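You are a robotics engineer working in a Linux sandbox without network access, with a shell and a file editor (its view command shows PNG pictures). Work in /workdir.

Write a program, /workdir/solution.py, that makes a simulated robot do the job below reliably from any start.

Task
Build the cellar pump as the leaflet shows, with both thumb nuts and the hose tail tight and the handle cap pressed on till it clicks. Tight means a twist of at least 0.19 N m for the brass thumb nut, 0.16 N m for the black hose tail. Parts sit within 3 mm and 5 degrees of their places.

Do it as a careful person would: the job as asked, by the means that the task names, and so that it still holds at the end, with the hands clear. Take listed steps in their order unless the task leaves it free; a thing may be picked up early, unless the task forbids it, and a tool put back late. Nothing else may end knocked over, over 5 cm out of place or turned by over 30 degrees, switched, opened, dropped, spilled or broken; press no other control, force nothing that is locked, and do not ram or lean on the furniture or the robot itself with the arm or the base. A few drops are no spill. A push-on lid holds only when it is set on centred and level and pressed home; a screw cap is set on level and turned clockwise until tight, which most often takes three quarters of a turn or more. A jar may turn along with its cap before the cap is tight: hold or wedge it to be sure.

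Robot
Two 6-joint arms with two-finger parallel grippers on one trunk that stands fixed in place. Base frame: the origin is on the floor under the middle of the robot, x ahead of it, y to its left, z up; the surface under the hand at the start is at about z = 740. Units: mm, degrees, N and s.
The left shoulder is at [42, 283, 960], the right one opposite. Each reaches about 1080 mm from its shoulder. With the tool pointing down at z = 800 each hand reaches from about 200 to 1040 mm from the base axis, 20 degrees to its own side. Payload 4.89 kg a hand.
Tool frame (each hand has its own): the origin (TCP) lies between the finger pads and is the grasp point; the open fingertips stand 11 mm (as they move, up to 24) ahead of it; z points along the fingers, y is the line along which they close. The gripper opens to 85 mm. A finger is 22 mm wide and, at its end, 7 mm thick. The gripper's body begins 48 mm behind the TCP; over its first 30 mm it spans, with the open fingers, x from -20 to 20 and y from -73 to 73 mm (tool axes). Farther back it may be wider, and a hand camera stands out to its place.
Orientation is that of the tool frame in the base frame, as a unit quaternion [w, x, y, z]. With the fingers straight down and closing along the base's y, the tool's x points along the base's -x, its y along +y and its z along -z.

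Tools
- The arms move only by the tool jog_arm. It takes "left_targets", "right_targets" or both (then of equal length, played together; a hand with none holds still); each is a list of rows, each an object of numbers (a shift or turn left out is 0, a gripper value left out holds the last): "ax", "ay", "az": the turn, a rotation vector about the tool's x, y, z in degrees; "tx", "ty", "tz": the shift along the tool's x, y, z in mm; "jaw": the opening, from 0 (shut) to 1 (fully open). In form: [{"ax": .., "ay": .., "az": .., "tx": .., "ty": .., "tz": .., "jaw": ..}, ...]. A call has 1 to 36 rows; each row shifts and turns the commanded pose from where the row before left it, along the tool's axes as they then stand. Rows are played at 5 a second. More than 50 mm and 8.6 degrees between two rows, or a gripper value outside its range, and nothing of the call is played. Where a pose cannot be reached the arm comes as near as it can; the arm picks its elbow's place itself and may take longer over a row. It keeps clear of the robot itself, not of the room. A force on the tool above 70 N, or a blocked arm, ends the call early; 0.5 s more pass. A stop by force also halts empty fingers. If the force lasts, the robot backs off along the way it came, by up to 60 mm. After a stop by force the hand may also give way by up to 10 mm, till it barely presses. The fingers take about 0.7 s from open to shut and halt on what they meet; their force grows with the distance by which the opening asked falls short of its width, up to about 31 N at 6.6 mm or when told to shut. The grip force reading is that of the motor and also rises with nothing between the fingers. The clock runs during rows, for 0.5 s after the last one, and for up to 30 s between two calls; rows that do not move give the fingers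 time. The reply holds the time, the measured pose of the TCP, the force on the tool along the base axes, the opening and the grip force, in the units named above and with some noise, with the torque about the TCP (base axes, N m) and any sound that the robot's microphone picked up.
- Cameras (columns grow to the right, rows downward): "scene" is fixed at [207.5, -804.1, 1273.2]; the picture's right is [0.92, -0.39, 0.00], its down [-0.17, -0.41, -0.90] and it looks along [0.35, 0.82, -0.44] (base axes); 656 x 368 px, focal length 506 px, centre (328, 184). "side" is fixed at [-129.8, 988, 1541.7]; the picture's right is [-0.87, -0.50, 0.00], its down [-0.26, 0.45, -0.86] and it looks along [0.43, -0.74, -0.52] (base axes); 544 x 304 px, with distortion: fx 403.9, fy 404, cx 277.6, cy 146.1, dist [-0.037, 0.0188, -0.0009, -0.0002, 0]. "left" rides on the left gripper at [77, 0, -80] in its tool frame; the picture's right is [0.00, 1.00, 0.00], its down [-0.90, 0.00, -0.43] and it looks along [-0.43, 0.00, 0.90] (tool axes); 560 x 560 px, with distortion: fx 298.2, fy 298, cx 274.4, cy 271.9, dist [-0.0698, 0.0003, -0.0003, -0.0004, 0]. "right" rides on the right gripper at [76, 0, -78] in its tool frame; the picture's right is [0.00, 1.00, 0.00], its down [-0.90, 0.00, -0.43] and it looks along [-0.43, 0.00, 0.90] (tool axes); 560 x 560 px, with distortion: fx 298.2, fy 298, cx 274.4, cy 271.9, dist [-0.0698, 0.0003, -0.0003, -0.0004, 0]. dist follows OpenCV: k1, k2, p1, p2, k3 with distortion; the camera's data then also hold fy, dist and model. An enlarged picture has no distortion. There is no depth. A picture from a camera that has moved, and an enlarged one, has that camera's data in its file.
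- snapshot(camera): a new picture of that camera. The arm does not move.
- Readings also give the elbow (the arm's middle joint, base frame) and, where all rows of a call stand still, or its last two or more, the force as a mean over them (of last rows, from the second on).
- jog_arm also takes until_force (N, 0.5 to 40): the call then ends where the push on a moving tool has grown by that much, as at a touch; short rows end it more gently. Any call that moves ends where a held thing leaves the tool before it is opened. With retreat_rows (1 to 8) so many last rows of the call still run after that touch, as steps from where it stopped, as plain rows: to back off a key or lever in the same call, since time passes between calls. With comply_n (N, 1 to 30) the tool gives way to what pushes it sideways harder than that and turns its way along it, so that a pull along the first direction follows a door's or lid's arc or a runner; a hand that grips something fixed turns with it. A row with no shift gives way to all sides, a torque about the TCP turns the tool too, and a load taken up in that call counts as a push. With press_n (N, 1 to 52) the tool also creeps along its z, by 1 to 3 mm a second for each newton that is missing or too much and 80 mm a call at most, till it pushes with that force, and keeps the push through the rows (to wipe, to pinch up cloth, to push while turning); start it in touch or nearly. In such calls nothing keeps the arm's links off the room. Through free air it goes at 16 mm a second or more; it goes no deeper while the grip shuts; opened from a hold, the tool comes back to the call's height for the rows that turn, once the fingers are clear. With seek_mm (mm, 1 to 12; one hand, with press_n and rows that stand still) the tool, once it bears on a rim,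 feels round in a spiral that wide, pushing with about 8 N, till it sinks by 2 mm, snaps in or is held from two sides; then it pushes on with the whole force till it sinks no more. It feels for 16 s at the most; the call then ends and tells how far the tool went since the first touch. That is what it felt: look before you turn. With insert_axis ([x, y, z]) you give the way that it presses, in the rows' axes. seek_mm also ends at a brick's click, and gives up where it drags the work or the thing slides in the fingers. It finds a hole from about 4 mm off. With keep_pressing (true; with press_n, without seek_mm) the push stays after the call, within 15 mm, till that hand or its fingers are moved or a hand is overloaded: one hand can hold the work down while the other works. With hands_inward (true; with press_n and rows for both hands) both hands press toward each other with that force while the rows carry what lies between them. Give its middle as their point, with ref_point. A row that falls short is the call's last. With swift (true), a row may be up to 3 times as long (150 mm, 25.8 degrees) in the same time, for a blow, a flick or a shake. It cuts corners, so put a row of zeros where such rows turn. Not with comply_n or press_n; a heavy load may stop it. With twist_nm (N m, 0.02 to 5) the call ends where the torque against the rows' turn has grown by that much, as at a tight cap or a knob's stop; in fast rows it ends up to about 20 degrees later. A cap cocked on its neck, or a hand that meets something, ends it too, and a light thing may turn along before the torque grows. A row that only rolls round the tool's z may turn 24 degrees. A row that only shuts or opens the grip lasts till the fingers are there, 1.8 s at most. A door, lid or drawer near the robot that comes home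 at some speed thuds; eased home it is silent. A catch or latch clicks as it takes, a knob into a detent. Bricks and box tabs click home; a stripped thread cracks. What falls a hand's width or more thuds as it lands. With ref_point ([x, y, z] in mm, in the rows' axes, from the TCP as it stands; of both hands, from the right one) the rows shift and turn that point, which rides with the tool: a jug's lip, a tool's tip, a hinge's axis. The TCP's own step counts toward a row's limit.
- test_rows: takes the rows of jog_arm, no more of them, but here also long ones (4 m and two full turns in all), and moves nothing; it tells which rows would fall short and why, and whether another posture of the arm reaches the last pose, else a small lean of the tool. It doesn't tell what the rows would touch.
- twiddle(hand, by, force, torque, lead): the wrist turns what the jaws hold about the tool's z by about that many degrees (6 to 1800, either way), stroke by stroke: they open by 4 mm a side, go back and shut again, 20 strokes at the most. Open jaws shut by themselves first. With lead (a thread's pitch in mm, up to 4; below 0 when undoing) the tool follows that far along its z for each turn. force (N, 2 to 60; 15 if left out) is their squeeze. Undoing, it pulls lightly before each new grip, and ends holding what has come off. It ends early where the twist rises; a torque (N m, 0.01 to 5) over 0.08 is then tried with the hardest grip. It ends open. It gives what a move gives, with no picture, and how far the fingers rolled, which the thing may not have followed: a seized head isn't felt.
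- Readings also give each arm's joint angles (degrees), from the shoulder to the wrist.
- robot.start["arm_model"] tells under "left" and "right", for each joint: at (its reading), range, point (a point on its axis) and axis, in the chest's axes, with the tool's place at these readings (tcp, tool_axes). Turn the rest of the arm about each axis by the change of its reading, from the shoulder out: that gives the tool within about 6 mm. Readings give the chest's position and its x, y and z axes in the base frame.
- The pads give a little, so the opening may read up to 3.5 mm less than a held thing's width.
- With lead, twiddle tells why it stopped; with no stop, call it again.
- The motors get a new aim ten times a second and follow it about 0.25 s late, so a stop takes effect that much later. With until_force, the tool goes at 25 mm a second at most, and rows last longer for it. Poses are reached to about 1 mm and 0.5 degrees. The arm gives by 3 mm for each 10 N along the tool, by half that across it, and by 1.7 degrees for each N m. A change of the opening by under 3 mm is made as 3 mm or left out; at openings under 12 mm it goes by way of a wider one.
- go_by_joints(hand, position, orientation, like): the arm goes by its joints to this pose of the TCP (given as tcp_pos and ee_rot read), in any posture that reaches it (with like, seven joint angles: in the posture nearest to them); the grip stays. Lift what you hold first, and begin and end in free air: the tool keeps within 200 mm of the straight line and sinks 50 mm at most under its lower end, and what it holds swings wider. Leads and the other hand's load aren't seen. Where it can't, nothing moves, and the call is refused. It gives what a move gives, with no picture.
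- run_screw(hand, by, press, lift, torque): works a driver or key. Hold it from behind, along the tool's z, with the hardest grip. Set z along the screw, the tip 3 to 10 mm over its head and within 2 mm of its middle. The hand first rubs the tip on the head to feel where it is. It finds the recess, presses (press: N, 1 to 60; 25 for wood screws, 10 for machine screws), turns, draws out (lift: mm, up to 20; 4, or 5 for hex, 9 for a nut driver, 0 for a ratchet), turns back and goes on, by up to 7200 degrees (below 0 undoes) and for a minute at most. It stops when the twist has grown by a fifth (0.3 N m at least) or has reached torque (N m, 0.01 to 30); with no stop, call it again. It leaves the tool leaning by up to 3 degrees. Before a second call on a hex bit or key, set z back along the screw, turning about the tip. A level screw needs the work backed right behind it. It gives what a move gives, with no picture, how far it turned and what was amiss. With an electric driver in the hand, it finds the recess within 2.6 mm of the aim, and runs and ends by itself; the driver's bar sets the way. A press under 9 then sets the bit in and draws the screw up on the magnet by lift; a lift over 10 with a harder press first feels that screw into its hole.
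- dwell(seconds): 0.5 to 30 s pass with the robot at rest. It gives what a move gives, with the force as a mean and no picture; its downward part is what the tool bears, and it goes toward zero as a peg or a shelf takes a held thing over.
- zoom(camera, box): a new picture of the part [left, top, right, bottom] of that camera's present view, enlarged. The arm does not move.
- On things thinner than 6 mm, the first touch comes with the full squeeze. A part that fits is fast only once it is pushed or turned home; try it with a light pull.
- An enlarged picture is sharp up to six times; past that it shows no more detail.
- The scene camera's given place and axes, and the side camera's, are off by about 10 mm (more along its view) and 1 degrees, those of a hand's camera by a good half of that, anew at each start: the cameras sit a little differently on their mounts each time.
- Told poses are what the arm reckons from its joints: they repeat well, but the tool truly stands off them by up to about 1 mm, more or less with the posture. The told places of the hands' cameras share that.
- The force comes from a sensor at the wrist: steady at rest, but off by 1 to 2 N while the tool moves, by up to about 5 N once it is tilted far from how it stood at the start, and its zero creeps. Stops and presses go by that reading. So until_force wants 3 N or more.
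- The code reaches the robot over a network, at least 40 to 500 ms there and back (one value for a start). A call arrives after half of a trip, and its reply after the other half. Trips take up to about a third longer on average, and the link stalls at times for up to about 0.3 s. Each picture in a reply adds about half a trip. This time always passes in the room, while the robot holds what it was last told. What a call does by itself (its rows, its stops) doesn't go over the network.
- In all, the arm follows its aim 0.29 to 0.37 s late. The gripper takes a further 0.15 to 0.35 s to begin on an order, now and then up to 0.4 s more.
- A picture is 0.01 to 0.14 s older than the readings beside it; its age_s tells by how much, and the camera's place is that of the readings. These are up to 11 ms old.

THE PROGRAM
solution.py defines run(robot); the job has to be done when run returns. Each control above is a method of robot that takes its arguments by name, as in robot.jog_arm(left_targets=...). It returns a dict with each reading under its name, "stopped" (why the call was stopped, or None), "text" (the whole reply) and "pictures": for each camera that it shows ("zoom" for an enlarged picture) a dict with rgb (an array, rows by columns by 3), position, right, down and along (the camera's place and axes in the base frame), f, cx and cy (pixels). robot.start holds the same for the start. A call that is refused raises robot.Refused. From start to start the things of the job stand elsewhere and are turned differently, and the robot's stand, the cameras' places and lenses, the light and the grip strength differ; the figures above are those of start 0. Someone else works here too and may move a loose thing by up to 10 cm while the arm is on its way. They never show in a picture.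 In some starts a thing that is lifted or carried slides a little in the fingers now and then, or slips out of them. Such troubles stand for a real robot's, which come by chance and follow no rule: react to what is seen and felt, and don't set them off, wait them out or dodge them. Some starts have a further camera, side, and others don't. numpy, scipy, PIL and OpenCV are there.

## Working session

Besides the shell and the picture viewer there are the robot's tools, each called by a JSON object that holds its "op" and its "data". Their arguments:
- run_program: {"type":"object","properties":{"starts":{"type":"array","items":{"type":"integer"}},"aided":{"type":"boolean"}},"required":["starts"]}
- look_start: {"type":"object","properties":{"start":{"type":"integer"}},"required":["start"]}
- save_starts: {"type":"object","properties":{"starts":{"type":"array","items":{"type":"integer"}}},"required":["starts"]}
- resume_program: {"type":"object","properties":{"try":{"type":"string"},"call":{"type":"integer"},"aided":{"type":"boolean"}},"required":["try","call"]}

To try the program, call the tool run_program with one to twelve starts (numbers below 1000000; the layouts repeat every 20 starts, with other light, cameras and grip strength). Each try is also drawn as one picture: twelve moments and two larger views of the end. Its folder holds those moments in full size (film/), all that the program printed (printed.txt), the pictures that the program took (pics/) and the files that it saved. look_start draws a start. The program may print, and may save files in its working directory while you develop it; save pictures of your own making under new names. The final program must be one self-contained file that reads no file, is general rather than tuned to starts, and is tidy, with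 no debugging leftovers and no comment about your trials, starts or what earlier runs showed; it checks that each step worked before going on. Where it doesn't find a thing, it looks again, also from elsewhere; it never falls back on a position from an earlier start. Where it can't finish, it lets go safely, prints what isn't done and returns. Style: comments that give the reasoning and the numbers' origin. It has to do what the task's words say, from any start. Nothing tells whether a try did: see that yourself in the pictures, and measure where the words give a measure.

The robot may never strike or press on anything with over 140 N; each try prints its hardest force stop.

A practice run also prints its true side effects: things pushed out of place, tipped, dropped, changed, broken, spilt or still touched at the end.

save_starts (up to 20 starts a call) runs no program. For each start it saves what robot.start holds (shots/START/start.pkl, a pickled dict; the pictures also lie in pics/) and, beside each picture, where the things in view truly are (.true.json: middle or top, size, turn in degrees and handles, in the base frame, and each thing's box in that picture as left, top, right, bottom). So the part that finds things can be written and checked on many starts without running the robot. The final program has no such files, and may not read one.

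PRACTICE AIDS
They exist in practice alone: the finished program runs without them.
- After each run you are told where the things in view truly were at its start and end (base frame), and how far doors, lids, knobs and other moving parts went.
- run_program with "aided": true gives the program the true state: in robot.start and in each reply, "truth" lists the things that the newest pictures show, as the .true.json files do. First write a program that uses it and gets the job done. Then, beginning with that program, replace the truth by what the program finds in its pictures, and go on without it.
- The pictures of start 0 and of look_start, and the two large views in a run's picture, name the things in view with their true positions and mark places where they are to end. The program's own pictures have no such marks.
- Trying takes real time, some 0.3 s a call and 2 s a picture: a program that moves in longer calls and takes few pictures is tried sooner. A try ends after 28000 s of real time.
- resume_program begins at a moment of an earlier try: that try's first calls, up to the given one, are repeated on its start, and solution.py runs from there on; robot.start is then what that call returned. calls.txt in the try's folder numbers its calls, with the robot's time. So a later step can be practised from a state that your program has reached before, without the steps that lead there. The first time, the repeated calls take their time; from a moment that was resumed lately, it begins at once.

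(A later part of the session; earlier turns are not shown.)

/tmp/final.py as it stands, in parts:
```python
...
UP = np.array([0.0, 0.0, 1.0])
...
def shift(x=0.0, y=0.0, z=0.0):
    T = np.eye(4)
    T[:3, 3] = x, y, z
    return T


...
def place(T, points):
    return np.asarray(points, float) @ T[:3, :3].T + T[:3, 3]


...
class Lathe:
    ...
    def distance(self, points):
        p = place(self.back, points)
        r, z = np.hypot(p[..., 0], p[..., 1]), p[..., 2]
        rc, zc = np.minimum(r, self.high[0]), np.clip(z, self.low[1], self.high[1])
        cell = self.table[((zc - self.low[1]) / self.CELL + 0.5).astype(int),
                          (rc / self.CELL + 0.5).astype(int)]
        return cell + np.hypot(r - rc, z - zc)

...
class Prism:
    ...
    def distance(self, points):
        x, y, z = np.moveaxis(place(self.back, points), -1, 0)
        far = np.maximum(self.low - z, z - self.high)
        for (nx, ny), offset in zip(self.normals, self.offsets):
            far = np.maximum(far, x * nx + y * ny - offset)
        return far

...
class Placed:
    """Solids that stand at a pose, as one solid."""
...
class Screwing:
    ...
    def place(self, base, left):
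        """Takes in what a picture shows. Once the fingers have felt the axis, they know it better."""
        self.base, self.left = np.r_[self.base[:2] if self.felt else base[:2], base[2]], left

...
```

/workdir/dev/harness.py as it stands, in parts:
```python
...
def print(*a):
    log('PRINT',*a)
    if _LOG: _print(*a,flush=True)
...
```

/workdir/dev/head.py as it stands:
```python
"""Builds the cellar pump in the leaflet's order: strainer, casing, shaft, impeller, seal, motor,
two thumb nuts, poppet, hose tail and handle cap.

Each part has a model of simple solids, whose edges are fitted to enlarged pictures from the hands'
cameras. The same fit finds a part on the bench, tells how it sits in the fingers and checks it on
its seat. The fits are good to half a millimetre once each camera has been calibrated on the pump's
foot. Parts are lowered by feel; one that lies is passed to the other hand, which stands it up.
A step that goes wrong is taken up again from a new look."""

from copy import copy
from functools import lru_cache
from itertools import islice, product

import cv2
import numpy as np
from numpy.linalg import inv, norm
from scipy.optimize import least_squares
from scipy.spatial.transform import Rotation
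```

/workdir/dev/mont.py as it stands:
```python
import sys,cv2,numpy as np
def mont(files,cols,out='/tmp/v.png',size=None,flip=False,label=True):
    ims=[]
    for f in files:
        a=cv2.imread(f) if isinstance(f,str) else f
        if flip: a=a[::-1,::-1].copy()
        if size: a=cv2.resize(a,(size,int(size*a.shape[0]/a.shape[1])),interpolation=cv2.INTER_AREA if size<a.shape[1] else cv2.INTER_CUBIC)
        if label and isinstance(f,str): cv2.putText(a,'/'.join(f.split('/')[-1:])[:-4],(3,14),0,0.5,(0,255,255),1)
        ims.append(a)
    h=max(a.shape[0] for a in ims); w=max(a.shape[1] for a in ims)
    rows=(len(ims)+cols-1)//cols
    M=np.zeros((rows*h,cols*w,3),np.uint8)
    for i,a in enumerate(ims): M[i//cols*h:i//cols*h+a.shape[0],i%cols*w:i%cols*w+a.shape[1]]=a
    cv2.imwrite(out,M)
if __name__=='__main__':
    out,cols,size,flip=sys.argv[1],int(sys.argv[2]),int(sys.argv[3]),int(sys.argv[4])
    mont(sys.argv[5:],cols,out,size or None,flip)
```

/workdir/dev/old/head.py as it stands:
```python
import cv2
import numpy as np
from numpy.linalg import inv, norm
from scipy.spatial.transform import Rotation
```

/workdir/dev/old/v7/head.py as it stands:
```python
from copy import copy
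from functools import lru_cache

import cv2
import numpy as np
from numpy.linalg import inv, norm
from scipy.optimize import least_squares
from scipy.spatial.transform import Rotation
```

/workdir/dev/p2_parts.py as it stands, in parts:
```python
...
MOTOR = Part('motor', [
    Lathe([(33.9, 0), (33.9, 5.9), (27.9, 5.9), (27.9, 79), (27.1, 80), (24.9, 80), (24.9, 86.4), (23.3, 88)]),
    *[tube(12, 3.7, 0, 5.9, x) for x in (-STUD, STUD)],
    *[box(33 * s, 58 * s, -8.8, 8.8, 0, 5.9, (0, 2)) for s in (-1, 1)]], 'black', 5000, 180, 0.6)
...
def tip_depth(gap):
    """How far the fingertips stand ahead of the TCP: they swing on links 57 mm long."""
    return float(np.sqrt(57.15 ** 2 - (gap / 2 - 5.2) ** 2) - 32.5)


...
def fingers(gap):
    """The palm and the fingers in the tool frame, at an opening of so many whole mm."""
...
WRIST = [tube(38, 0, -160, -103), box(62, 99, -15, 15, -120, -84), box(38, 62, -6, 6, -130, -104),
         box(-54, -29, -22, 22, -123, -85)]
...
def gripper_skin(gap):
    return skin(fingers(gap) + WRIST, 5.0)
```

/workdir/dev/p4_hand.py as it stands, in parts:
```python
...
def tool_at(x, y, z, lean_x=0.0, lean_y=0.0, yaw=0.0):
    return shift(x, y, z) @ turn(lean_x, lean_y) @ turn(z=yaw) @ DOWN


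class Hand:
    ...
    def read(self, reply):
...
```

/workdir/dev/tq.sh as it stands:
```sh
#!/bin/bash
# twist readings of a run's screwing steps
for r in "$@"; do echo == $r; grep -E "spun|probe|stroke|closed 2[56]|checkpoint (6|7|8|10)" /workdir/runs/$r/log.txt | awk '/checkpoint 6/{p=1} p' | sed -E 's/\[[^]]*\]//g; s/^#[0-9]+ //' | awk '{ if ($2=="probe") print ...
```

{"op": "run_program", "data": {"starts": [111,112,113,114]}}

```text
start 111: the program ran to its end; ended at 1123 s after 513 calls; force stops 0; side effects: none; picture: runs/031_start111/film.png
truly, at the start (base frame, mm): slotted strainer ring middle [432.0, 133.0, 759.0], turned 139.0 degrees; yellow pump casing middle [595.0, 295.0, 774.0], turned -74.0 degrees; white ceramic shaft middle [495.0, -195.0, 785.0], turned -90.0 degrees; red impeller middle [581.0, -267.0, 773.0], turned -50.0 degrees; blue sealing ring middle [693.0, 105.0, 765.0], turned -90.0 degrees; pump motor middle [685.0, -317.0, 796.0], turned -88.0 degrees; green valve poppet middle [486.0, -235.0, 766.0], turned 83.0 degrees; brass thumb nut middle [582.0, 83.0, 760.0], turned 162.0 degrees; brass thumb nut middle [691.0, -8.0, 760.0], turned 119.0 degrees; black hose tail middle [488.0, -464.0, 757.0], turned -128.0 degrees; yellow handle cap middle [667.0, -136.0, 774.0], turned 88.0 degrees; pump foot middle [560.0, -45.0, 791.0], turned -90.0 degrees; pump work board middle [600.0, -45.0, 759.0], turned -90.0 degrees; pump leaflet middle [872.0, -45.0, 873.0], turned -90.0 degrees
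truly, at the end (base frame, mm): slotted strainer ring middle [559.0, -44.0, 772.0], turned 171.0 degrees; yellow pump casing middle [536.0, -44.0, 804.0], turned -91.0 degrees; white ceramic shaft middle [560.0, -45.0, 799.0], turned -78.0 degrees; red impeller middle [560.0, -45.0, 807.0], turned -48.0 degrees; blue sealing ring middle [560.0, -45.0, 805.0], turned -142.0 degrees; pump motor middle [559.0, -45.0, 853.0], turned -90.0 degrees; green valve poppet middle [492.0, -43.0, 828.0], turned 10.0 degrees; brass thumb nut middle [559.0, -111.0, 822.0], turned 39.0 degrees; brass thumb nut middle [560.0, 21.0, 824.0], turned -177.0 degrees; black hose tail middle [491.0, -44.0, 842.0], turned 75.0 degrees; yellow handle cap middle [559.0, -46.0, 911.0], turned -91.0 degrees
With the impeller: an arm was stopped: stopped in row 5 (right hand): the held thing left the tool; the commanded pose is now the measured one.
Not done: thumb nut (on, but not felt to be tight).
sim 1123 cpu 97 calls 513

start 112: the program ran to its end; ended at 943 s after 406 calls; force stops 0; side effects: none; picture: runs/031_start112/film.png
truly, at the start (base frame, mm): slotted strainer ring middle [645.0, 136.0, 762.0], turned 14.0 degrees; yellow pump casing middle [719.0, 297.0, 774.0], turned 159.0 degrees; white ceramic shaft middle [645.0, -195.0, 785.0], turned -90.0 degrees; red impeller middle [780.0, -179.0, 773.0], turned 49.0 degrees; blue sealing ring middle [843.0, 105.0, 765.0], turned -90.0 degrees; pump motor middle [763.0, -358.0, 796.0], turned -114.0 degrees; green valve poppet middle [551.0, -245.0, 754.0], turned -57.0 degrees; brass thumb nut middle [824.0, 18.0, 760.0], turned -15.0 degrees; brass thumb nut middle [806.0, -63.0, 760.0], turned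 -144.0 degrees; black hose tail middle [581.0, -480.0, 757.0], turned 43.0 degrees; yellow handle cap middle [867.0, -156.0, 774.0], turned -18.0 degrees; pump foot middle [710.0, -45.0, 791.0], turned -90.0 degrees; pump work board middle [750.0, -45.0, 759.0], turned -90.0 degrees
truly, at the end (base frame, mm): slotted strainer ring middle [710.0, -45.0, 772.0], turned 43.0 degrees; yellow pump casing middle [687.0, -44.0, 804.0], turned -91.0 degrees; white ceramic shaft middle [709.0, -45.0, 799.0], turned -91.0 degrees; red impeller middle [710.0, -44.0, 807.0], turned 48.0 degrees; blue sealing ring middle [710.0, -44.0, 805.0], turned -1.0 degrees; pump motor middle [710.0, -45.0, 853.0], turned -91.0 degrees; green valve poppet middle [642.0, -44.0, 828.0], turned -57.0 degrees; brass thumb nut middle [711.0, 21.0, 823.0], turned -1.0 degrees; brass thumb nut middle [709.0, -111.0, 822.0], turned 95.0 degrees; black hose tail middle [642.0, -44.0, 842.0], turned -35.0 degrees; yellow handle cap middle [710.0, -45.0, 911.0], turned -91.0 degrees
The pump is built.
sim 943 cpu 86 calls 406

start 113: the program ran to its end; ended at 959 s after 369 calls; force stops 0; side effects: none; picture: runs/031_start113/film.png
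truly, at the start (base frame, mm): slotted strainer ring middle [525.0, 162.0, 758.0], turned 8.0 degrees; yellow pump casing middle [665.0, 295.0, 774.0], turned -4.0 degrees; white ceramic shaft middle [595.0, -145.0, 785.0], turned -90.0 degrees; red impeller middle [767.0, 46.0, 773.0], turned -89.0 degrees; blue sealing ring middle [793.0, 155.0, 765.0], turned -90.0 degrees; pump motor middle [735.0, -358.0, 794.0], turned 140.0 degrees; green valve poppet middle [633.0, -227.0, 766.0], turned -95.0 degrees; brass thumb nut middle [838.0, -215.0, 760.0], turned -86.0 degrees; brass thumb nut middle [741.0, -46.0, 760.0], turned 162.0 degrees; black hose tail middle [500.0, -207.0, 757.0], turned 119.0 degrees; yellow handle cap middle [774.0, -141.0, 774.0], turned -136.0 degrees; pump foot middle [660.0, 5.0, 791.0], turned -90.0 degrees; pump work board middle [700.0, 5.0, 759.0], turned -90.0 degrees; pump leaflet middle [974.0, 34.0, 873.0], turned -89.0 degrees
truly, at the end (base frame, mm): slotted strainer ring middle [659.0, 4.0, 772.0], turned 38.0 degrees; yellow pump casing middle [635.0, 5.0, 804.0], turned -90.0 degrees; white ceramic shaft middle [659.0, 5.0, 799.0], turned -90.0 degrees; red impeller middle [659.0, 5.0, 807.0], turned -89.0 degrees; blue sealing ring middle [658.0, 5.0, 805.0], turned 180.0 degrees; pump motor middle [659.0, 4.0, 853.0], turned 90.0 degrees; green valve poppet middle [591.0, 5.0, 828.0], turned -95.0 degrees; brass thumb nut middle [659.0, -61.0, 822.0], turned 180.0 degrees; brass thumb nut middle [659.0, 71.0, 824.0], turned 136.0 degrees; black hose tail middle [591.0, 5.0, 842.0], turned 172.0 degrees; yellow handle cap middle [659.0, 4.0, 911.0], turned 90.0 degrees
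The pump is built.
sim 959 cpu 80 calls 369

start 114: the program ran to its end; ended at 824 s after 308 calls; force stops 0; side effects: none; picture: runs/031_start114/film.png
truly, at the start (base frame, mm): slotted strainer ring middle [509.0, 279.0, 762.0], turned -77.0 degrees; yellow pump casing middle [597.0, 419.0, 774.0], turned -23.0 degrees; white ceramic shaft middle [495.0, -45.0, 785.0], turned -90.0 degrees; red impeller middle [570.0, -78.0, 773.0], turned -24.0 degrees; blue sealing ring middle [693.0, 255.0, 765.0], turned -90.0 degrees; pump motor middle [700.0, -220.0, 796.0], turned 84.0 degrees; green valve poppet middle [450.0, -82.0, 766.0], turned -90.0 degrees; brass thumb nut middle [650.0, 177.0, 760.0], turned -171.0 degrees; brass thumb nut middle [650.0, 24.0, 760.0], turned -109.0 degrees; black hose tail middle [439.0, -127.0, 764.0], turned 102.0 degrees; yellow handle cap middle [693.0, -78.0, 774.0], turned -88.0 degrees; pump foot middle [560.0, 105.0, 791.0], turned -90.0 degrees; pump work board middle [600.0, 105.0, 759.0], turned -90.0 degrees
truly, at the end (base frame, mm): slotted strainer ring middle [559.0, 104.0, 772.0], turned -48.0 degrees; yellow pump casing middle [536.0, 105.0, 804.0], turned -90.0 degrees; white ceramic shaft middle [559.0, 105.0, 799.0], turned -90.0 degrees; red impeller middle [559.0, 105.0, 807.0], turned -24.0 degrees; blue sealing ring middle [560.0, 105.0, 805.0], turned 0.0 degrees; pump motor middle [559.0, 105.0, 853.0], turned 90.0 degrees; green valve poppet middle [492.0, 105.0, 828.0], turned -87.0 degrees; brass thumb nut middle [559.0, 171.0, 824.0], turned -4.0 degrees; brass thumb nut middle [559.0, 39.0, 823.0], turned -138.0 degrees; black hose tail middle [491.0,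 105.0, 842.0], turned -106.0 degrees; yellow handle cap middle [559.0, 104.0, 911.0], turned 90.0 degrees
The pump is built.
sim 824 cpu 87 calls 308
```

```bash
cd /workdir; dev/tq.sh 031_start111 031_start112 031_start113 031_start114; grep -n "closed" runs/031_start111/log.txt | head -20
```

```text
== 031_start111
| 509s
grip 19.7 ...........S0.1 0.22 0.22 0.2 0.19 0.18 0.17 0.15 0.16 0.13 0.08 0.06 0.03 0.16 0.17 0.12 0.2 0.15 0.18 S0.12 -0.01 0.17 0.2 0.23 0.22 0.18 0.19 0.17 0.13 0.12 0.11 0.07 0.05 0.07 0.22 0.23 S0.21 0.07 0.03 0.08 0.19 0.22 0.22 | 704s
...S0.08 0.1 0.13 0.1 0.16 0.09 0.13 0.11 0.1 0.08 0.03 0.02 0.1 0.15 S0.14 0.11 0.05 -0.02 0.14 0.14 0.17 0.16 0.16 0.16 0.17 0.13 0.13 0.17 0.13 0.12 0.12 0.12 0.13 0.05 S0.11 0.23 0.16 0.16 0.15 0.15 0.13 0.13 0.11 0.11 0.1 0.05 0.02 0.15 0.13 0.19 0.15 0.16 S0.14 0.08 0.04 0.11 0.16 0.14 0.19 0.17 0.16 0.16 0.12 0.13 0.14 0.11 0.09 0.06 0.06 S0.06 0.14 0.11 0.15 0.11 0.07 0.08 0.04 0.12 0.14 0.14 0.19 0.16 0.2 0.14 0.13 0.13 0.13 S0.12 -0.02 0.15 0.18 0.16 0.16 0.13 0.15 0.15 0.14 0.18 0.15 0.12 0.1 0.09 0.07 0.06 0.17 | 912s
...k77 k77 k78 k77 k77 k19 0.2 0.23 0.26 | 1084s
== 031_start112
| 388s
grip 19.7 .............0.2 0.16 0.14 0.08 0.09 0.09 0.06 -0.02 0.11 0.1 0.17 0.15 0.16 0.14 0.14 S0.13 0.1 0.19 0.19 0.13 0.14 0.08 0.12 0.08 0.08 0.04 -0.06 0.14 0.14 0.19 0.19 0.19 S0.17 0.06 0.0 0.14 0.18 0.11 0.16 0.14 0.14 0.15 0.07 0.05 0.07 -0.01 0.12 0.15 S0.15 0.08 0.06 -0.02 0.08 0.2 0.17 0.15 0.16 0.15 0.15 0.12 0.06 0.06 0.03 0.03 S0.11 0.09 0.04 0.02 0.06 0.17 0.23 0.21 | 652s
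S0.14 0.1 0.15 0.18 0.2 0.2 0.2 0.17 0.18 0.17 0.15 0.15 0.12 0.12 0.08 0.0 0.12 0.2 S0.18 0.08 0.06 0.08 0.17 0.21 0.23 0.18 0.21 0.17 0.17 0.15 0.15 0.14 0.1 0.07 0.03 0.08 ..0.17 0.14 0.12 0.11 0.08 -0.01 0.08 0.18 0.25 | 750s
....k77 k77 k77 k77 k15 0.21 0.25 | 912s
== 031_start113
| 431s
grip 26.6 ..........S0.18 0.03 0.14 0.15 0.12 0.22 0.23 0.25 0.22 0.21 0.19 0.19 0.16 0.19 0.17 0.15 0.13 0.12 0.09 -0.01 0.14 .0.18 0.17 0.16 0.11 0.09 0.0 0.14 0.18 0.2 0.29 0.25 | 619s
S0.11 0.1 0.04 0.1 0.2 0.18 0.15 0.16 0.18 0.15 0.2 0.21 0.21 0.23 0.19 0.19 0.18 0.16 0.17 0.18 S0.18 0.09 0.03 0.15 0.19 0.19 0.19 0.11 0.22 0.17 0.18 0.17 0.18 0.2 0.22 0.17 0.14 0.15 0.09 0.11 S0.15 0.13 0.16 0.2 0.24 | 726s
...k77 k77 k77 k77 k77 k77 k77 k7 0.23 0.26 | 920s
== 031_start114
| 419s
grip 29.5 ..........S0.06 S0.24 0.07 0.2 0.23 0.24 0.27 | 568s
S0.18 S0.14 0.2 0.14 0.23 0.29 | 607s
....k77 k77 k77 k36 0.13 0.27 0.29 | 781s
111:#50 120s   closed 57.5 19.8 [ 0.7  0.  -0.6] [425.6 133.1 774.5]
135:#61 147s   closed 72.1 19.7 [ 0.6 -0.1  0.5] [617.8 302.2 774.7]
155:#74 177s   closed 5.9 18.7 [-0.2  0.1  0.5] [ 495.9 -195.4  821.6]
184:#93 210s   closed 20.0 20.2 [-0.2  0.4  0.5] [ 580.6 -267.5  800.4]
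216:#107 235s   closed 19.7 20.2 [0.1 0.4 0.9] [ 580.7 -267.7  800. ]
238:#119 265s   closed 39.7 2.3 [-0.4  0.4  3. ] [693.1 105.8 783.6]
311:#180 395s   closed 55.9 19.9 [-0.7  1.5  1.1] [ 685.2 -318.1  825.2]
333:#196 426s   closed 25.9 19.3 [0.3 0.7 0.9] [691.1  -7.4 785.2]
396:#229 522s   closed 25.9 19.7 [0.3 0.2 1.2] [581.3  82.9 783.9]
638:#433 929s   closed 10.0 19.9 [-0.5  0.8  0.9] [ 485.8 -235.7  794.2]
683:#448 963s   closed 38.3 19.8 [-0.1  0.9  0.3] [ 470.6 -464.6  772.5]
690:#456 979s   closed 20.0 19.3 [ 0.9 -0.5 -1.2] [441.   -1.7 980.9]
747:#501 1098s   closed 8.1 20.1 [-0.1  0.6  1.5] [ 667.6 -136.2  793.4]
```

```bash
cd /workdir; awk '/checkpoint 6/{p=1} /checkpoint 8/{p=0} p' runs/031_start111/log.txt | grep -v "measure\|survey" | sed -n 12,175p | cut -c1-130
```

```text
#244 566s   spun [ 559.1 -111.   848.3] [-3.  -0.4  1. ] -0.02 25.9
#245 575s   spun [ 559.4 -110.5  847.8] [0.3 0.3 0.6] -0.01 25.1
#246 575s   sits thumb nut 0.54 [0.49 0.07 2.53] [-0.48  0.51 -0.  ]
#246 575s   run down 12 sunk 2.93 left 2.53
#247 584s   spun [ 559.5 -110.2  847.6] [0.7 0.1 0.9] 0.03 25.9
#248 592s   spun [ 559.3 -110.4  847.2] [0.8 0.  0.9] -0.01 25.1
#249 600s   spun [ 559.3 -110.7  846.4] [0.1 0.  0.5] -0.0 25.9
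#250 606s   spun [ 559.4 -110.4  845.9] [0.6 0.  0.6] -0.01 25.9
#251 606s   sits thumb nut 0.55 [0.32 0.1  0.3 ] [-0.31  0.8   0.  ]
#251 606s   run down 11 sunk 2.23 left 0.3
#252 610s   spun [ 559.7 -110.   845.3] [ 1.3 -0.5  0.6] -0.02 25.1
#253 610s   sits thumb nut 0.54 [ 0.43 -0.01  0.16] [-0.63  0.42  0.  ]
#253 610s   run down 1 sunk 0.14 left 0.16
#254 620s   spun [ 559.2 -110.5  845.2] [0.1 0.5 0.9] 0.01 25.9
#255 628s   spun [ 559.1 -110.6  844.7] [-0.2 -0.1  0.7] 0.01 25.9
#256 635s   spun [ 559.3 -110.3  844.7] [0.4 0.6 1.2] 0.1 25.9
#258 639s   probe 4 0.22 [-0.4  0.   0.4]
#259 640s   probe 6 0.22 [ 0.1 -0.2  0.7]
#260 641s   probe 8 0.2 [0.2 0.3 0.5]
#261 642s   probe 10 0.19 [0.  0.3 0.9]
#262 643s   probe 12 0.18 [0.1 0.6 0.6]
#263 644s   probe 14 0.17 [-0.1  0.3  0.5]
#264 645s   probe 16 0.15 [0.  0.3 0.7]
#265 646s   probe 18 0.16 [-0.2  0.6  0.6]
#266 647s   probe 20 0.13 [0.  0.6 0.5]
#267 649s   probe 22 0.08 [0.3 0.6 0.5]
#268 650s   probe 26 0.06 [0.  0.4 0.4]
#269 651s   probe 30 0.03 [ 0.  -0.1  0.6]
#270 652s   probe 34 0.16 [0.3 0.2 0.3]
#271 653s   probe 36 0.17 [-0.1  0.5  0.7]
#272 655s   probe 38 0.12 [-0.2  0.6  2.9]
#273 656s   probe 42 0.2 [0.  0.4 3.4]
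#274 657s   probe 44 0.15 [0.9 0.2 1.1]
#275 658s   probe 46 0.18 [0.2 0.3 0.9]
#276 666s   spun [ 559.1 -110.8  844.7] [-0.2  0.6  1.4] 0.12 25.7
#278 670s   probe 4 -0.01 [0.5 0.2 0.7]
#279 670s   probe 8 0.17 [ 0.1 -0.2  0.8]
#280 671s   probe 10 0.2 [-0.1  0.2  0.6]
#281 672s   probe 12 0.23 [0.  0.1 0.8]
#282 673s   probe 14 0.22 [-0.9 -0.7  0.9]
#283 674s   probe 16 0.18 [ 0.3 -0.1  0.9]
#284 675s   probe 18 0.19 [-2.4 -1.1  1.2]
#285 676s   probe 20 0.17 [-2.8 -1.4  0.9]
#286 677s   probe 22 0.13 [ 0.7 -1.9  0.6]
#287 678s   probe 24 0.12 [0.  0.2 0.8]
#288 679s   probe 28 0.11 [0.2 0.1 0.5]
#289 680s   probe 32 0.07 [0.1 0.5 0.9]
#290 681s   probe 36 0.05 [0.4 0.6 0.8]
#291 682s   probe 40 0.07 [ 0.2 -0.1  0.7]
#292 683s   probe 44 0.22 [0.1 0.2 0.7]
#293 684s   probe 46 0.23 [-0.1  0.4  0.3]
#294 692s   spun [ 559.4 -109.9  845.4] [0.4 0.9 0.6] 0.21 25.1
#296 696s   probe 4 0.07 [-0.7 -0.4  0.5]
#297 697s   probe 8 0.03 [0.3 0.1 3.4]
#298 698s   probe 12 0.08 [0.5 0.7 0.8]
#299 699s   probe 16 0.19 [0.1 0.5 0.7]
#300 700s   probe 18 0.22 [0.  0.2 0.5]
#301 701s   probe 20 0.22 [0.2 0.6 0.5]
#303 704s   sits thumb nut 0.62 [ 0.65  0.24 -1.  ] [-0.09 -0.48  0.  ]
#303 704s #### checkpoint 7 cpu 77.58 real 1291
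#305 710s   sits thumb nut 0.64 [-0.9  -0.16 -0.13] [-0.12  0.56  0.  ]
#310 725s   spun [559.3  21.5 845.4] [0.2 0.  0.8] 0.02 25.1
#311 733s   spun [559.2  21.7 845.4] [0.5 0.3 0.5] -0.02 25.7
#312 741s   spun [558.9  21.4 845.5] [-0.1  0.5  0.8] 0.02 25.7
#313 749s   spun [559.1  21.6 845.4] [0.2 0.6 2.7] 0.08 25.9
#315 753s   probe 4 0.1 [0.1 0.3 0.9]
#316 754s   probe 8 0.13 [0.  0.2 1. ]
#317 755s   probe 10 0.1 [-0.5  0.3  1.2]
#318 756s   probe 14 0.16 [-0.2  0.1  0.7]
#319 758s   probe 16 0.09 [-0.5  0.6  0.6]
#320 759s   probe 20 0.13 [-1.2 -1.9 -0.8]
#321 760s   probe 22 0.11 [ 0.1 -2.1 -0.4]
#322 761s   probe 26 0.1 [-0.4  0.2  0.7]
#323 762s   probe 30 0.08 [-0.5  0.3  0.9]
#324 763s   probe 34 0.03 [-0.2  0.   0.4]
#325 765s   probe 38 0.02 [-0.3  0.5  3.1]
#326 766s   probe 42 0.1 [-0.4  0.3  3.1]
#327 767s   probe 46 0.15 [3.4 1.7 0.7]
#328 775s   spun [559.   21.4 845.6] [ 2.4 -0.8  0.9] 0.14 25.1
#330 779s   probe 4 0.11 [-0.1  1.4  0.9]
#331 780s   probe 8 0.05 [0.3 0.5 1.2]
#332 781s   probe 12 -0.02 [-0.1  0.3  0.8]
#333 782s   probe 16 0.14 [0.  0.1 0.9]
#334 783s   probe 18 0.14 [-0.2  0.1  0.9]
#335 784s   probe 20 0.17 [-0.1  0.1  1.4]
#336 785s   probe 22 0.16 [0.1 0.5 0.9]
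#337 786s   probe 24 0.16 [-0.4  0.6  0.8]
#338 787s   probe 26 0.16 [0.1 0.4 0.8]
#339 788s   probe 28 0.17 [0.4 0.3 1.1]
#340 789s   probe 30 0.13 [-0.1  0.4  0.8]
#341 790s   probe 32 0.13 [0.2 0.5 0.5]
#342 791s   probe 34 0.17 [-2.1 -0.7  1.2]
#343 792s   probe 36 0.13 [-2.7 -0.4  0.8]
#344 792s   probe 38 0.12 [-2.7 -0.7  0.8]
#345 794s   probe 40 0.12 [-2.3 -0.2  0.8]
#346 795s   probe 42 0.12 [-2.5 -0.4  1. ]
#347 796s   probe 44 0.13 [-3.2 -0.5  0.7]
#348 798s   probe 46 0.05 [ 0.1  0.2 -1.5]
#349 806s   spun [559.6  21.6 847.2] [-2.7  0.3  1.4] 0.11 25.9
#351 811s   probe 4 0.23 [-0.1  0.1  3.6]
#352 812s   probe 6 0.16 [-0.3  0.6  3.9]
#353 813s   probe 8 0.16 [2.4 1.4 3.3]
#354 814s   probe 10 0.15 [0.5 0.5 3.5]
#355 815s   probe 12 0.15 [1.3 0.2 3.9]
#356 816s   probe 14 0.13 [0.3 0.9 4.2]
#357 816s   probe 16 0.13 [3.2 0.9 1.3]
#358 818s   probe 18 0.11 [0.3 0.7 1. ]
#359 819s   probe 22 0.11 [2.4 1.7 2.9]
#360 820s   probe 26 0.1 [0.9 0.7 1.1]
#361 820s   probe 30 0.05 [2.7 1.2 1. ]
#362 822s   probe 34 0.02 [0.6 0.5 3.4]
#363 823s   probe 38 0.15 [0.6 0.4 1. ]
#364 824s   probe 40 0.13 [2.2 3.5 1.1]
#365 825s   probe 42 0.19 [0.6 0.1 0.7]
#366 826s   probe 44 0.15 [0.3 0.1 0.6]
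#367 827s   probe 46 0.16 [1.2 3.7 3. ]
#368 835s   spun [559.5  21.6 845.6] [3.  0.9 0.5] 0.14 25.7
#370 839s   probe 4 0.08 [0.5 0.7 0.7]
#371 840s   probe 8 0.04 [ 0.1 -0.1  0.8]
#372 841s   probe 12 0.11 [ 0.1 -0.1  0.4]
#373 842s   probe 16 0.16 [-0.1  0.   0.7]
#374 843s   probe 18 0.14 [0.1 0.1 0.6]
#375 844s   probe 20 0.19 [-2.7 -0.9  1.1]
#376 845s   probe 22 0.17 [ 1.4 -2.2  0.8]
#377 846s   probe 24 0.16 [-1.5 -3.   0.9]
#378 847s   probe 26 0.16 [0.  0.4 0.8]
#379 848s   probe 28 0.12 [ 0.2 -0.2  0.7]
#380 849s   probe 30 0.13 [0.2 0.2 0.8]
#381 850s   probe 32 0.14 [-2.6 -1.   1.1]
#382 851s   probe 34 0.11 [-2.5 -1.1  0.7]
#383 852s   probe 38 0.09 [-2.4 -0.9  1. ]
#384 853s   probe 42 0.06 [ 0.1 -0.1  0.5]
#385 854s   probe 46 0.06 [-2.7 -0.4  1.1]
#386 862s   spun [559.9  21.8 845.5] [-1.5  2.5  1.1] 0.06 25.9
#388 866s   probe 4 0.14 [ 0.1 -0.5  0.5]
#389 867s   probe 6 0.11 [ 0.3 -0.1  1. ]
#390 868s   probe 10 0.15 [1.2 0.6 0.5]
#391 869s   probe 12 0.11 [2.8 1.4 0.4]
#392 870s   probe 16 0.07 [0.  2.5 0.9]
#393 871s   probe 20 0.08 [2.9 1.8 0.6]
#394 872s   probe 24 0.04 [ 0.9 -0.3  0.5]
#395 873s   probe 28 0.12 [3.  1.3 0.6]
#396 874s   probe 30 0.14 [3.4 1.1 0.7]
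#397 875s   probe 32 0.14 [3.  1.1 0.7]
#398 876s   probe 34 0.19 [2.5 2.6 0.6]
#399 877s   probe 36 0.16 [2.5 2.9 0.6]
#400 878s   probe 38 0.2 [3.5 0.9 0.7]
#401 879s   probe 40 0.14 [ 0.5 -0.3  0.7]
#402 880s   probe 42 0.13 [3.  0.8 0.9]
#403 881s   probe 44 0.13 [0.9 0.2 0.8]
#404 882s   probe 46 0.13 [3.1 0.3 0.6]
#405 889s   spun [559.4  21.6 845.7] [-0.2  0.3  0.9] 0.12 25.9
#407 893s   probe 4 -0.02 [ 0.8 -1.1  0.5]
#408 894s   probe 8 0.15 [0.5 1.2 1. ]
#409 895s   probe 10 0.18 [ 0.6 -0.1  0.5]
#410 896s   probe 12 0.16 [ 0.1 -0.3  0.3]
#411 897s   probe 14 0.16 [-0.4 -0.1  1.4]
#412 898s   probe 16 0.13 [2.8 1.3 0.8]
#413 899s   probe 18 0.15 [-0.7  3.2  1.9]
#414 900s   probe 20 0.15 [0.5 0.  0.5]
#415 901s   probe 22 0.14 [3.3 1.6 0.9]
#416 902s   probe 24 0.18 [0.6 0.3 0.8]
#417 903s   probe 26 0.15 [-0.2  0.   0.5]
#418 904s   probe 28 0.12 [0.6 0.1 0.5]
```

```bash
cd /workdir; for r in runs/02[3678]* runs/031*; do [ -f $r/log.txt ] && echo "$r $(grep -m1 'closed 2[56]\.' $r/log.txt | awk '{print $5}') $(ls $r | grep -c ck_) $(grep 'checkpoint [678] ' $r/log.txt | awk '{printf "%s ",$1}')"; done; cat runs/025*/printed.txt | cut -c1-200 | tail -50; cat dev/old/y_nuts.py | head -40
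```

```text
runs/023_start30 34.4 11 #163 #234 #267 
runs/023_start32 43.8 11 #225 #272 #283 
runs/023_start36 37.6 9 #173 #218 #239 
runs/023_start39 20.7 12 #210 #844 #1477 
runs/026_start54 33.7 11 #171 #221 #238 
runs/026_start55 41.7 11 #168 #213 #222 
runs/026_start57 37.9 11 #158 #197 #208 
runs/026_start58 33.4 11 #165 #216 #254 
runs/027_start40 40.5 11 #174 #213 #228 
runs/027_start41 29.5 11 #168 #208 #234 
runs/027_start42 27.5 11 #182 #236 #329 
runs/027_start43 34.2 11 #174 #220 #237 
runs/027_start45 37.4 11 #222 #260 #270 
runs/027_start49 23.3 11 #180 #250 #309 
runs/027_start51 33.2 11 #167 #209 #228 
runs/027_start53 39.1 11 #161 #196 #210 
runs/028_start44 22.3 11 #177 #254 #290 
runs/028_start46 35.2 11 #162 #199 #217 
runs/028_start47  0 
runs/028_start48 25.5 11 #298 #386 #414 
runs/028_start50 41.8 11 #269 #301 #322 
runs/028_start52 31.5 11 #190 #225 #239 
runs/028_start56 23.3 11 #174 #252 #376 
runs/028_start59 28.2 11 #165 #244 #303 
runs/028_start70 22.1 11 #178 #311 #385 
runs/028_start76 35.2 11 #167 #217 #253 
runs/028_start77 27.8 11 #165 #213 #231 
runs/028_start79 40.8 11 #182 #226 #242 
runs/031_start111 19.3 11 #223 #303 #425 
runs/031_start112 20.2 11 #154 #267 #325 
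runs/031_start113 26.6 11 #160 #226 #282 
runs/031_start114 30.1 11 #161 #205 #222 
brisk yaw 51.6 nut (-100.0, [-90.0], 823.0) tq 0.02 F [-0.1 -0.7  0. ] gap 26.0 z 843.7 None
brisk yaw 51.7 nut (164.0, [-90.0], 823.0) tq 0.14 F [ 3.3 -0.2 -0.1] gap 25.6 z 843.3 None
mid yaw 90.4 nut (164.0, [-90.0], 823.0) tq 0.03 F [ 0.1 -0.1 -0.5] gap 25.2 z 843.4 None
push yaw 90.4 nut (164.0, [-90.0], 823.0) tq -0.01 F [-0.1 -0.1  2.1] gap 25.2 z 843.4 None
push yaw 90.4 nut (164.0, [-90.0], 823.0) tq -0.01 F [-1.   0.5  5.4] gap 25.2 z 843.4 None
push yaw 90.4 nut (164.0, [-90.0], 823.0) tq 0.01 F [-0.9  0.9  7.6] gap 25.2 z 843.3 None
push yaw 90.4 nut (164.0, [-90.0], 823.0) tq -0.02 F [-2.1  1.6 11.6] gap 25.2 z 843.3 None
push yaw 90.4 nut (164.0, [-90.0], 823.0) tq -0.03 F [-2.6  1.3 13. ] gap 25.2 z 843.2 None
saw grip 0 yaw 105.3 nut (164.0, [-90.0], 823.0) tq 0.02 F [-0.8 -0.3 -0.4] gap 26.0 z 842.3 None
saw yaw 103.7 nut (163.0, [-90.0], 823.0) tq 0.14 F [-0.3 -0.8 -0.4] gap 26.0 z 842.3 None
saw yaw 101.8 nut (163.0, [-90.0], 823.0) tq 0.1 F [ 0.3 -0.3 -0.6] gap 26.0 z 842.3 None
saw yaw 99.8 nut (163.0, [-90.0], 823.0) tq 0.11 F [ 0.2 -0.3 -0.3] gap 26.0 z 842.3 None
saw yaw 97.9 nut (163.0, [-90.0], 823.0) tq 0.09 F [-0.1 -0.1 -0.6] gap 26.0 z 842.3 None
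saw yaw 95.5 nut (163.0, [-90.0], 823.0) tq 0.08 F [-0.2 -0.7 -0.3] gap 25.6 z 842.3 None
saw yaw 93.4 nut (163.0, [-90.0], 823.0) tq 0.07 F [-0.1 -0.2 -0.5] gap 25.6 z 842.3 None
saw yaw 91.3 nut (163.0, [-90.0], 823.0) tq 0.02 F [-0.4  0.2 -0.4] gap 25.6 z 842.3 None
saw yaw 89.6 nut (163.0, [-90.0], 823.0) tq 0.15 F [-0.3  0.  -0.5] gap 25.2 z 842.3 None
saw yaw 87.7 nut (162.0, [-90.0], 823.0) tq 0.15 F [ 0.  -0.2 -0.4] gap 25.2 z 842.3 None
saw yaw 85.8 nut (162.0, [-90.0], 823.0) tq 0.17 F [-0.3 -0.5 -0.6] gap 25.2 z 842.3 None
saw yaw 83.8 nut (161.0, [-90.0], 823.0) tq 0.18 F [-0.5 -0.3 -0.6] gap 25.2 z 842.3 None
saw yaw 81.9 nut (160.0, [-90.0], 823.0) tq 0.22 F [-0.7 -0.2 -0.1] gap 25.2 z 842.3 None
saw yaw 79.9 nut (159.0, [-90.0], 823.0) tq 0.24 F [-0.2 -0.2 -0.6] gap 25.6 z 842.3 None
saw yaw 78.0 nut (158.0, [-90.0], 823.0) tq 0.2 F [ 0.2 -0.5 -0.7] gap 25.6 z 842.3 None
saw yaw 75.9 nut (157.0, [-90.0], 823.0) tq 0.21 F [ 0.1 -0.2 -0.8] gap 25.6 z 842.3 None
saw yaw 73.9 nut (156.0, [-90.0], 823.0) tq 0.18 F [ 0.4 -0.5 -0.6] gap 25.6 z 842.3 None
deep yaw 90.0 nut (156.0, [-90.0], 823.0) tq 0.01 F [ 0.1  0.  -0.4] gap 32.0 z 838.9 None
saw grip -4.5 yaw 105.4 nut (156.0, [-90.0], 823.0) tq 0.01 F [-0.9 -0.8 -0.7] gap 25.6 z 839.2 None
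saw yaw 103.6 nut (156.0, [-90.0], 823.0) tq 0.19 F [-0.1 -0.1 -0.5] gap 25.6 z 839.2 None
saw yaw 101.9 nut (155.0, [-90.0], 823.0) tq 0.18 F [-0.1 -0.4 -0.3] gap 25.6 z 839.2 None
saw yaw 99.9 nut (155.0, [-90.0], 823.0) tq 0.17 F [-0.1 -0.5 -0.6] gap 25.6 z 839.2 None
saw yaw 97.6 nut (154.0, [-90.0], 823.0) tq 0.18 F [ 0.2 -0.5 -0.5] gap 26.0 z 839.2 None
saw yaw 95.8 nut (154.0, [-90.0], 823.0) tq 0.16 F [ 0.2 -0.1 -0.7] gap 26.0 z 839.2 None
saw yaw 93.6 nut (154.0, [-90.0], 823.0) tq 0.14 F [ 0.1 -0.2 -0.8] gap 26.0 z 839.2 None
saw yaw 91.7 nut (154.0, [-90.0], 823.0) tq 0.1 F [ 0.1 -0.3 -0.7] gap 26.0 z 839.1 None
saw yaw 89.5 nut (154.0, [-90.0], 823.0) tq 0.1 F [ 0.  -0.3 -0.5] gap 25.6 z 839.1 None
saw yaw 87.6 nut (154.0, [-90.0], 823.0) tq 0.09 F [ 0.1 -0.8 -0.9] gap 25.6 z 839.1 None
saw yaw 85.5 nut (154.0, [-90.0], 823.0) tq 0.08 F [-0.2 -0.4 -0.6] gap 25.6 z 839.1 None
saw yaw 83.4 nut (154.0, [-90.0], 823.0) tq 0.03 F [-0.1 -0.3 -0.7] gap 25.6 z 839.1 None
saw yaw 81.5 nut (154.0, [-90.0], 823.0) tq 0.1 F [ 0.  -0.6 -0.6] gap 25.2 z 839.1 None
saw yaw 79.7 nut (154.0, [-90.0], 823.0) tq 0.16 F [-0.1 -0.2 -0.7] gap 25.2 z 839.1 None
saw yaw 78.0 nut (153.0, [-90.0], 823.0) tq 0.16 F [-0.2 -0.5 -0.5] gap 24.8 z 839.1 None
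saw yaw 75.7 nut (153.0, [-90.0], 823.0) tq 0.22 F [-0.5 -0.7 -0.2] gap 25.2 z 839.1 None
saw yaw 74.0 nut (152.0, [-90.0], 823.0) tq 0.2 F [ 0.1 -0.3 -0.4] gap 25.2 z 839.1 None
before yaw 89.6 nut (152.0, [-90.0], 823.0) tq -0.01 F [ 0.1 -0.1 -0.8] gap 31.2 z 843.5 None
twiddle 30 0.19 yaw 75.8 nut (152.0, [-90.0], 823.0) tq -0.01 F [ 0.2 -0.4 -1. ] gap 39.6 z 843.8 the twist at the wrist rose to the torque asked for
before yaw 90.3 nut (152.0, [-90.0], 823.0) tq 0.0 F [-0.1 -0.6 -0.8] gap 31.6 z 844.0 None
twiddle 30 0.3 yaw 60.4 nut (151.0, [-90.0], 823.0) tq -0.02 F [ 0.3 -0.2 -0.9] gap 39.2 z 844.0 None
sim 681 cpu 1 calls 296
NAMES={'strainer ring':'slotted strainer ring','casing':'yellow pump casing','shaft':'white ceramic shaft','impeller':'red impeller','sealing ring':'blue sealing ring','motor':'pump motor','thumb nut':'brass thumb nut','valve poppet':'green valve poppet','hose tail':'black hose tail','handle cap':'yellow handle cap'}
def things(r):
    t=r['truth']; return t['things'] if isinstance(t,dict) else t
def truth_setup(job,robot):
    th=list(things(robot.start))
    f=[t for t in th if t['name']=='pump foot'][0]; job.foot=shift(*f['centre'][:2],f['foot_top_z'][0])@turn(z=f['yaw'])
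    for p in job.pieces:
        t=[t for t in th if t['name']==NAMES[p.name]][0]; th.remove(t)
        p.rest=shift(*t['centre'])@turn(z=t['yaw'])@shift(0,23.5*(p.part is CASING),-t['size'][2]/2)
        if p.part is TAIL: p.rest=shift(638,-237,769)@turn(z=185)@turn(y=104)@shift(0,0,-29.5)
def show(robot,name):
    for t in things(robot.last):
        if t['name']==NAMES.get(name,name) and t['centre'][2]>770: print('   truth',{k:v for k,v in t.items() if k not in('box','size')})
def showall(robot):
    for n in ('thumb nut','motor','casing'): show(robot,n)
def start_thread(job,piece):
    hand=piece.hand
    hands=job.bring(piece)
    out=job.foot@piece.seat; mid=heading(job.foot[:3,3]-out[:3,3])
    hand.go(about(piece.pose[:3,3],turn(z=mid+40-posture(hand.tool)[5]))@hand.aim)
    home=job.align(piece,hands)
    left=job.lower(piece,home); log('left',left)
    return Screwing(hand,piece,[*piece.pose[:2,3],hand.tool[2,3]],mid),hands
def letgo(job,sc):
    p=sc.piece; p.rest=job.foot@p.seat; sc.hand.jaws(p.width+8); p.hand=None; p.fitted=True
    sc.hand.go(sc.pose(40)); sc.hand.go(shift(z=30)@sc.pose(40))
def again(job,sc):
    job.travel(sc.hand,shift(z=30)@sc.pose(40)); sc.hand.feel(sc.pose(40),6); sc.regrip()
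def run(robot):
    job=Job(robot); truth_setup(job,robot); restore(job)
    n1,n2=job.pieces[6:8]
    a,hands=start_thread(job,n1); a.run_down(2160); letgo(job,a); showall(robot)
    job.pick(n2)
    b,hands=start_thread(job,n2); b.run_down(4000); showall(robot); b.tighten(0.26); showall(robot); letgo(job,b)
    again(job,a); a.run_down(4000); a.tighten(0.26); showall(robot); letgo(job,a)
    again(job,b); b.tighten(0.26); showall(robot); letgo(job,b)
    checkpoint(job,'nuts')
    again(job,b); b.tighten(0.7); showall(robot); letgo(job,b)
```

```bash
cd /workdir; cat dev/devlib.py | head -50; cat > /tmp/clear.py <<'EOF'
from devlib import *
for lean in (40,45,50,55,60):
  row=[]
  for off in (0,6,12,18):
    # pump frame: nut at x=+66, presser leans to -x
    away=np.array([-1.,0,0])
    T=tool_at(0,0,0,*(lean*np.cross(UP,away))[:2],yaw=0)
    edge=place(T,(11,0,tip_depth(0)))
    T=shift(*(away*off+UP*145-edge))@T
    m=99
    for yaw in np.linspace(-40,40,9):
      for gap in (26,32):
        S=tool_at(66,0,63+5+tip_depth(25.6),yaw=180+yaw)
        m=min(m,distance([Placed(fingers(0)+WRIST,T)],place(S,gripper_skin(gap))).min())
    low=distance([Placed(MOTOR.solids,shift(z=57))],place(T,gripper_skin(0))).min()
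    row.append((round(m,1),round(low,1)))
  print(lean,row)
EOF
cd dev; cp /tmp/clear.py x/clear.py; python3 -c "exec(open('x/clear.py').read())"
```

```text
# dev only: load the program's parts and helpers for drawing
import pickle,sys,glob,time
sys.path.insert(0,'/workdir/dev')
from mont import mont
for f in ['/workdir/dev/head.py']+sorted(glob.glob('/workdir/dev/p[0-9]*.py')): exec(compile(open(f).read(),f,'exec'))
np.set_printoptions(precision=2,suppress=True,linewidth=170)
def load(f): return pickle.load(open(f,'rb'))
def draw(v,items,gamma=0.7,screens=()):
    a=(255*(v.rgb[:,:,::-1]/255.)**gamma).astype(np.uint8)
    for k,(solids,T) in enumerate(items):
        p,t=v.seen_edges(solids,T,max(.4,6/v.scale(T[:3,3])),screens)
        for u in v.pixels(place(T,p)): cv2.circle(a,(int(round(u[0]*4)),int(round(u[1]*4))),3,[(255,0,255),(0,255,0),(0,0,255)][k%3],-1,cv2.LINE_AA,2)
    return a
def tape(run):
    out=[]
    with open(sorted(glob.glob(f'/workdir/runs/{run}*/tape.pkl'),key=len)[0],'rb') as f:
        while True:
            try: out.append(pickle.load(f))
            except EOFError: return out
def pic(t,n):
    p=dict(list(t[n][2]['pictures'].values())[0]); p['rgb']=cv2.imdecode(p['rgb'],1); return p
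def bgr(t,n,g=0.75):
    a=(255*(pic(t,n)['rgb'][:,:,::-1]/255.)**g).astype(np.uint8); cv2.putText(a,str(n),(5,25),0,.8,(0,0,255),2); return a
def toolof(r,side):
    w,*v=r[side+'_ee_rot']; T=shift(*r[side+'_tcp_pos']); T[:3,:3]=Rotation.from_quat([*v,w]).as_matrix(); return T
def offline(args,hook=None):
    """replay a tape offline with the current code: offline(['replay','008','100'])"""
    import build
    g={'__name__':'sol'}; exec(compile(build.dev(args),'sol','exec'),g)
    if hook: hook(g)
    try: g['run'](None)
    except g['_End'] as e: print('END',e)
    return g
def jobat(run,label):
    """the job as it stood at a checkpoint"""
    t=tape(run); st=load(glob.glob(f'/workdir/runs/{run}*/ck_{label}.pkl')[0])
    class R: pass
    r=R(); r.start=dict(t[0][2]); r.start['pictures']={k:{**p,'rgb':cv2.imdecode(p['rgb'],1)} for k,p in r.start['pictures'].items()}
    job=Job(r); vars(job).update(st['job'])
    for p,(d,k) in zip(job.pieces,st['pieces']): vars(p).update(d); p.hand=None if k is None else job.hands[k]
    for h,d in zip(job.hands,st['hands']): vars(h).update(d)
    return job,t
def log(*a): print(*a)
def checkpoint(*a): pass
NAMES={'strainer ring':'slotted strainer ring','casing':'yellow pump casing','shaft':'white ceramic shaft','impeller':'red impeller','sealing ring':'blue sealing ring','motor':'pump motor','thumb nut':'brass thumb nut','valve poppet':'green valve poppet','hose tail':'black hose tail','handle cap':'yellow handle cap'}
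def things(r):
    t=r['truth']; return t['things'] if isinstance(t,dict) else t
def robot_of(t):
    class R: pass
    r=R(); r.start=dict(t[0][2]); r.start['pictures']={c:{**p,'rgb':cv2.imdecode(p['rgb'],1)} for c,p in r.start['pictures'].items()}; return r
40 [(np.float64(4.6), np.float64(0.0)), (np.float64(9.2), np.float64(0.0)), (np.float64(13.8), np.float64(0.0)), (np.float64(18.4), np.float64(0.0))]
45 [(np.float64(6.2), np.float64(0.0)), (np.float64(10.4), np.float64(0.0)), (np.float64(14.7), np.float64(0.0)), (np.float64(18.9), np.float64(0.0))]
50 [(np.float64(7.6), np.float64(0.0)), (np.float64(11.4), np.float64(0.0)), (np.float64(15.3), np.float64(0.0)), (np.float64(19.2), np.float64(0.0))]
55 [(np.float64(8.8), np.float64(0.0)), (np.float64(12.2), np.float64(0.0)), (np.float64(15.6), np.float64(0.0)), (np.float64(19.1), np.float64(0.0))]
60 [(np.float64(9.7), np.float64(0.0)), (np.float64(12.7), np.float64(0.0)), (np.float64(15.7), np.float64(0.0)), (np.float64(18.7), np.float64(0.0))]
```

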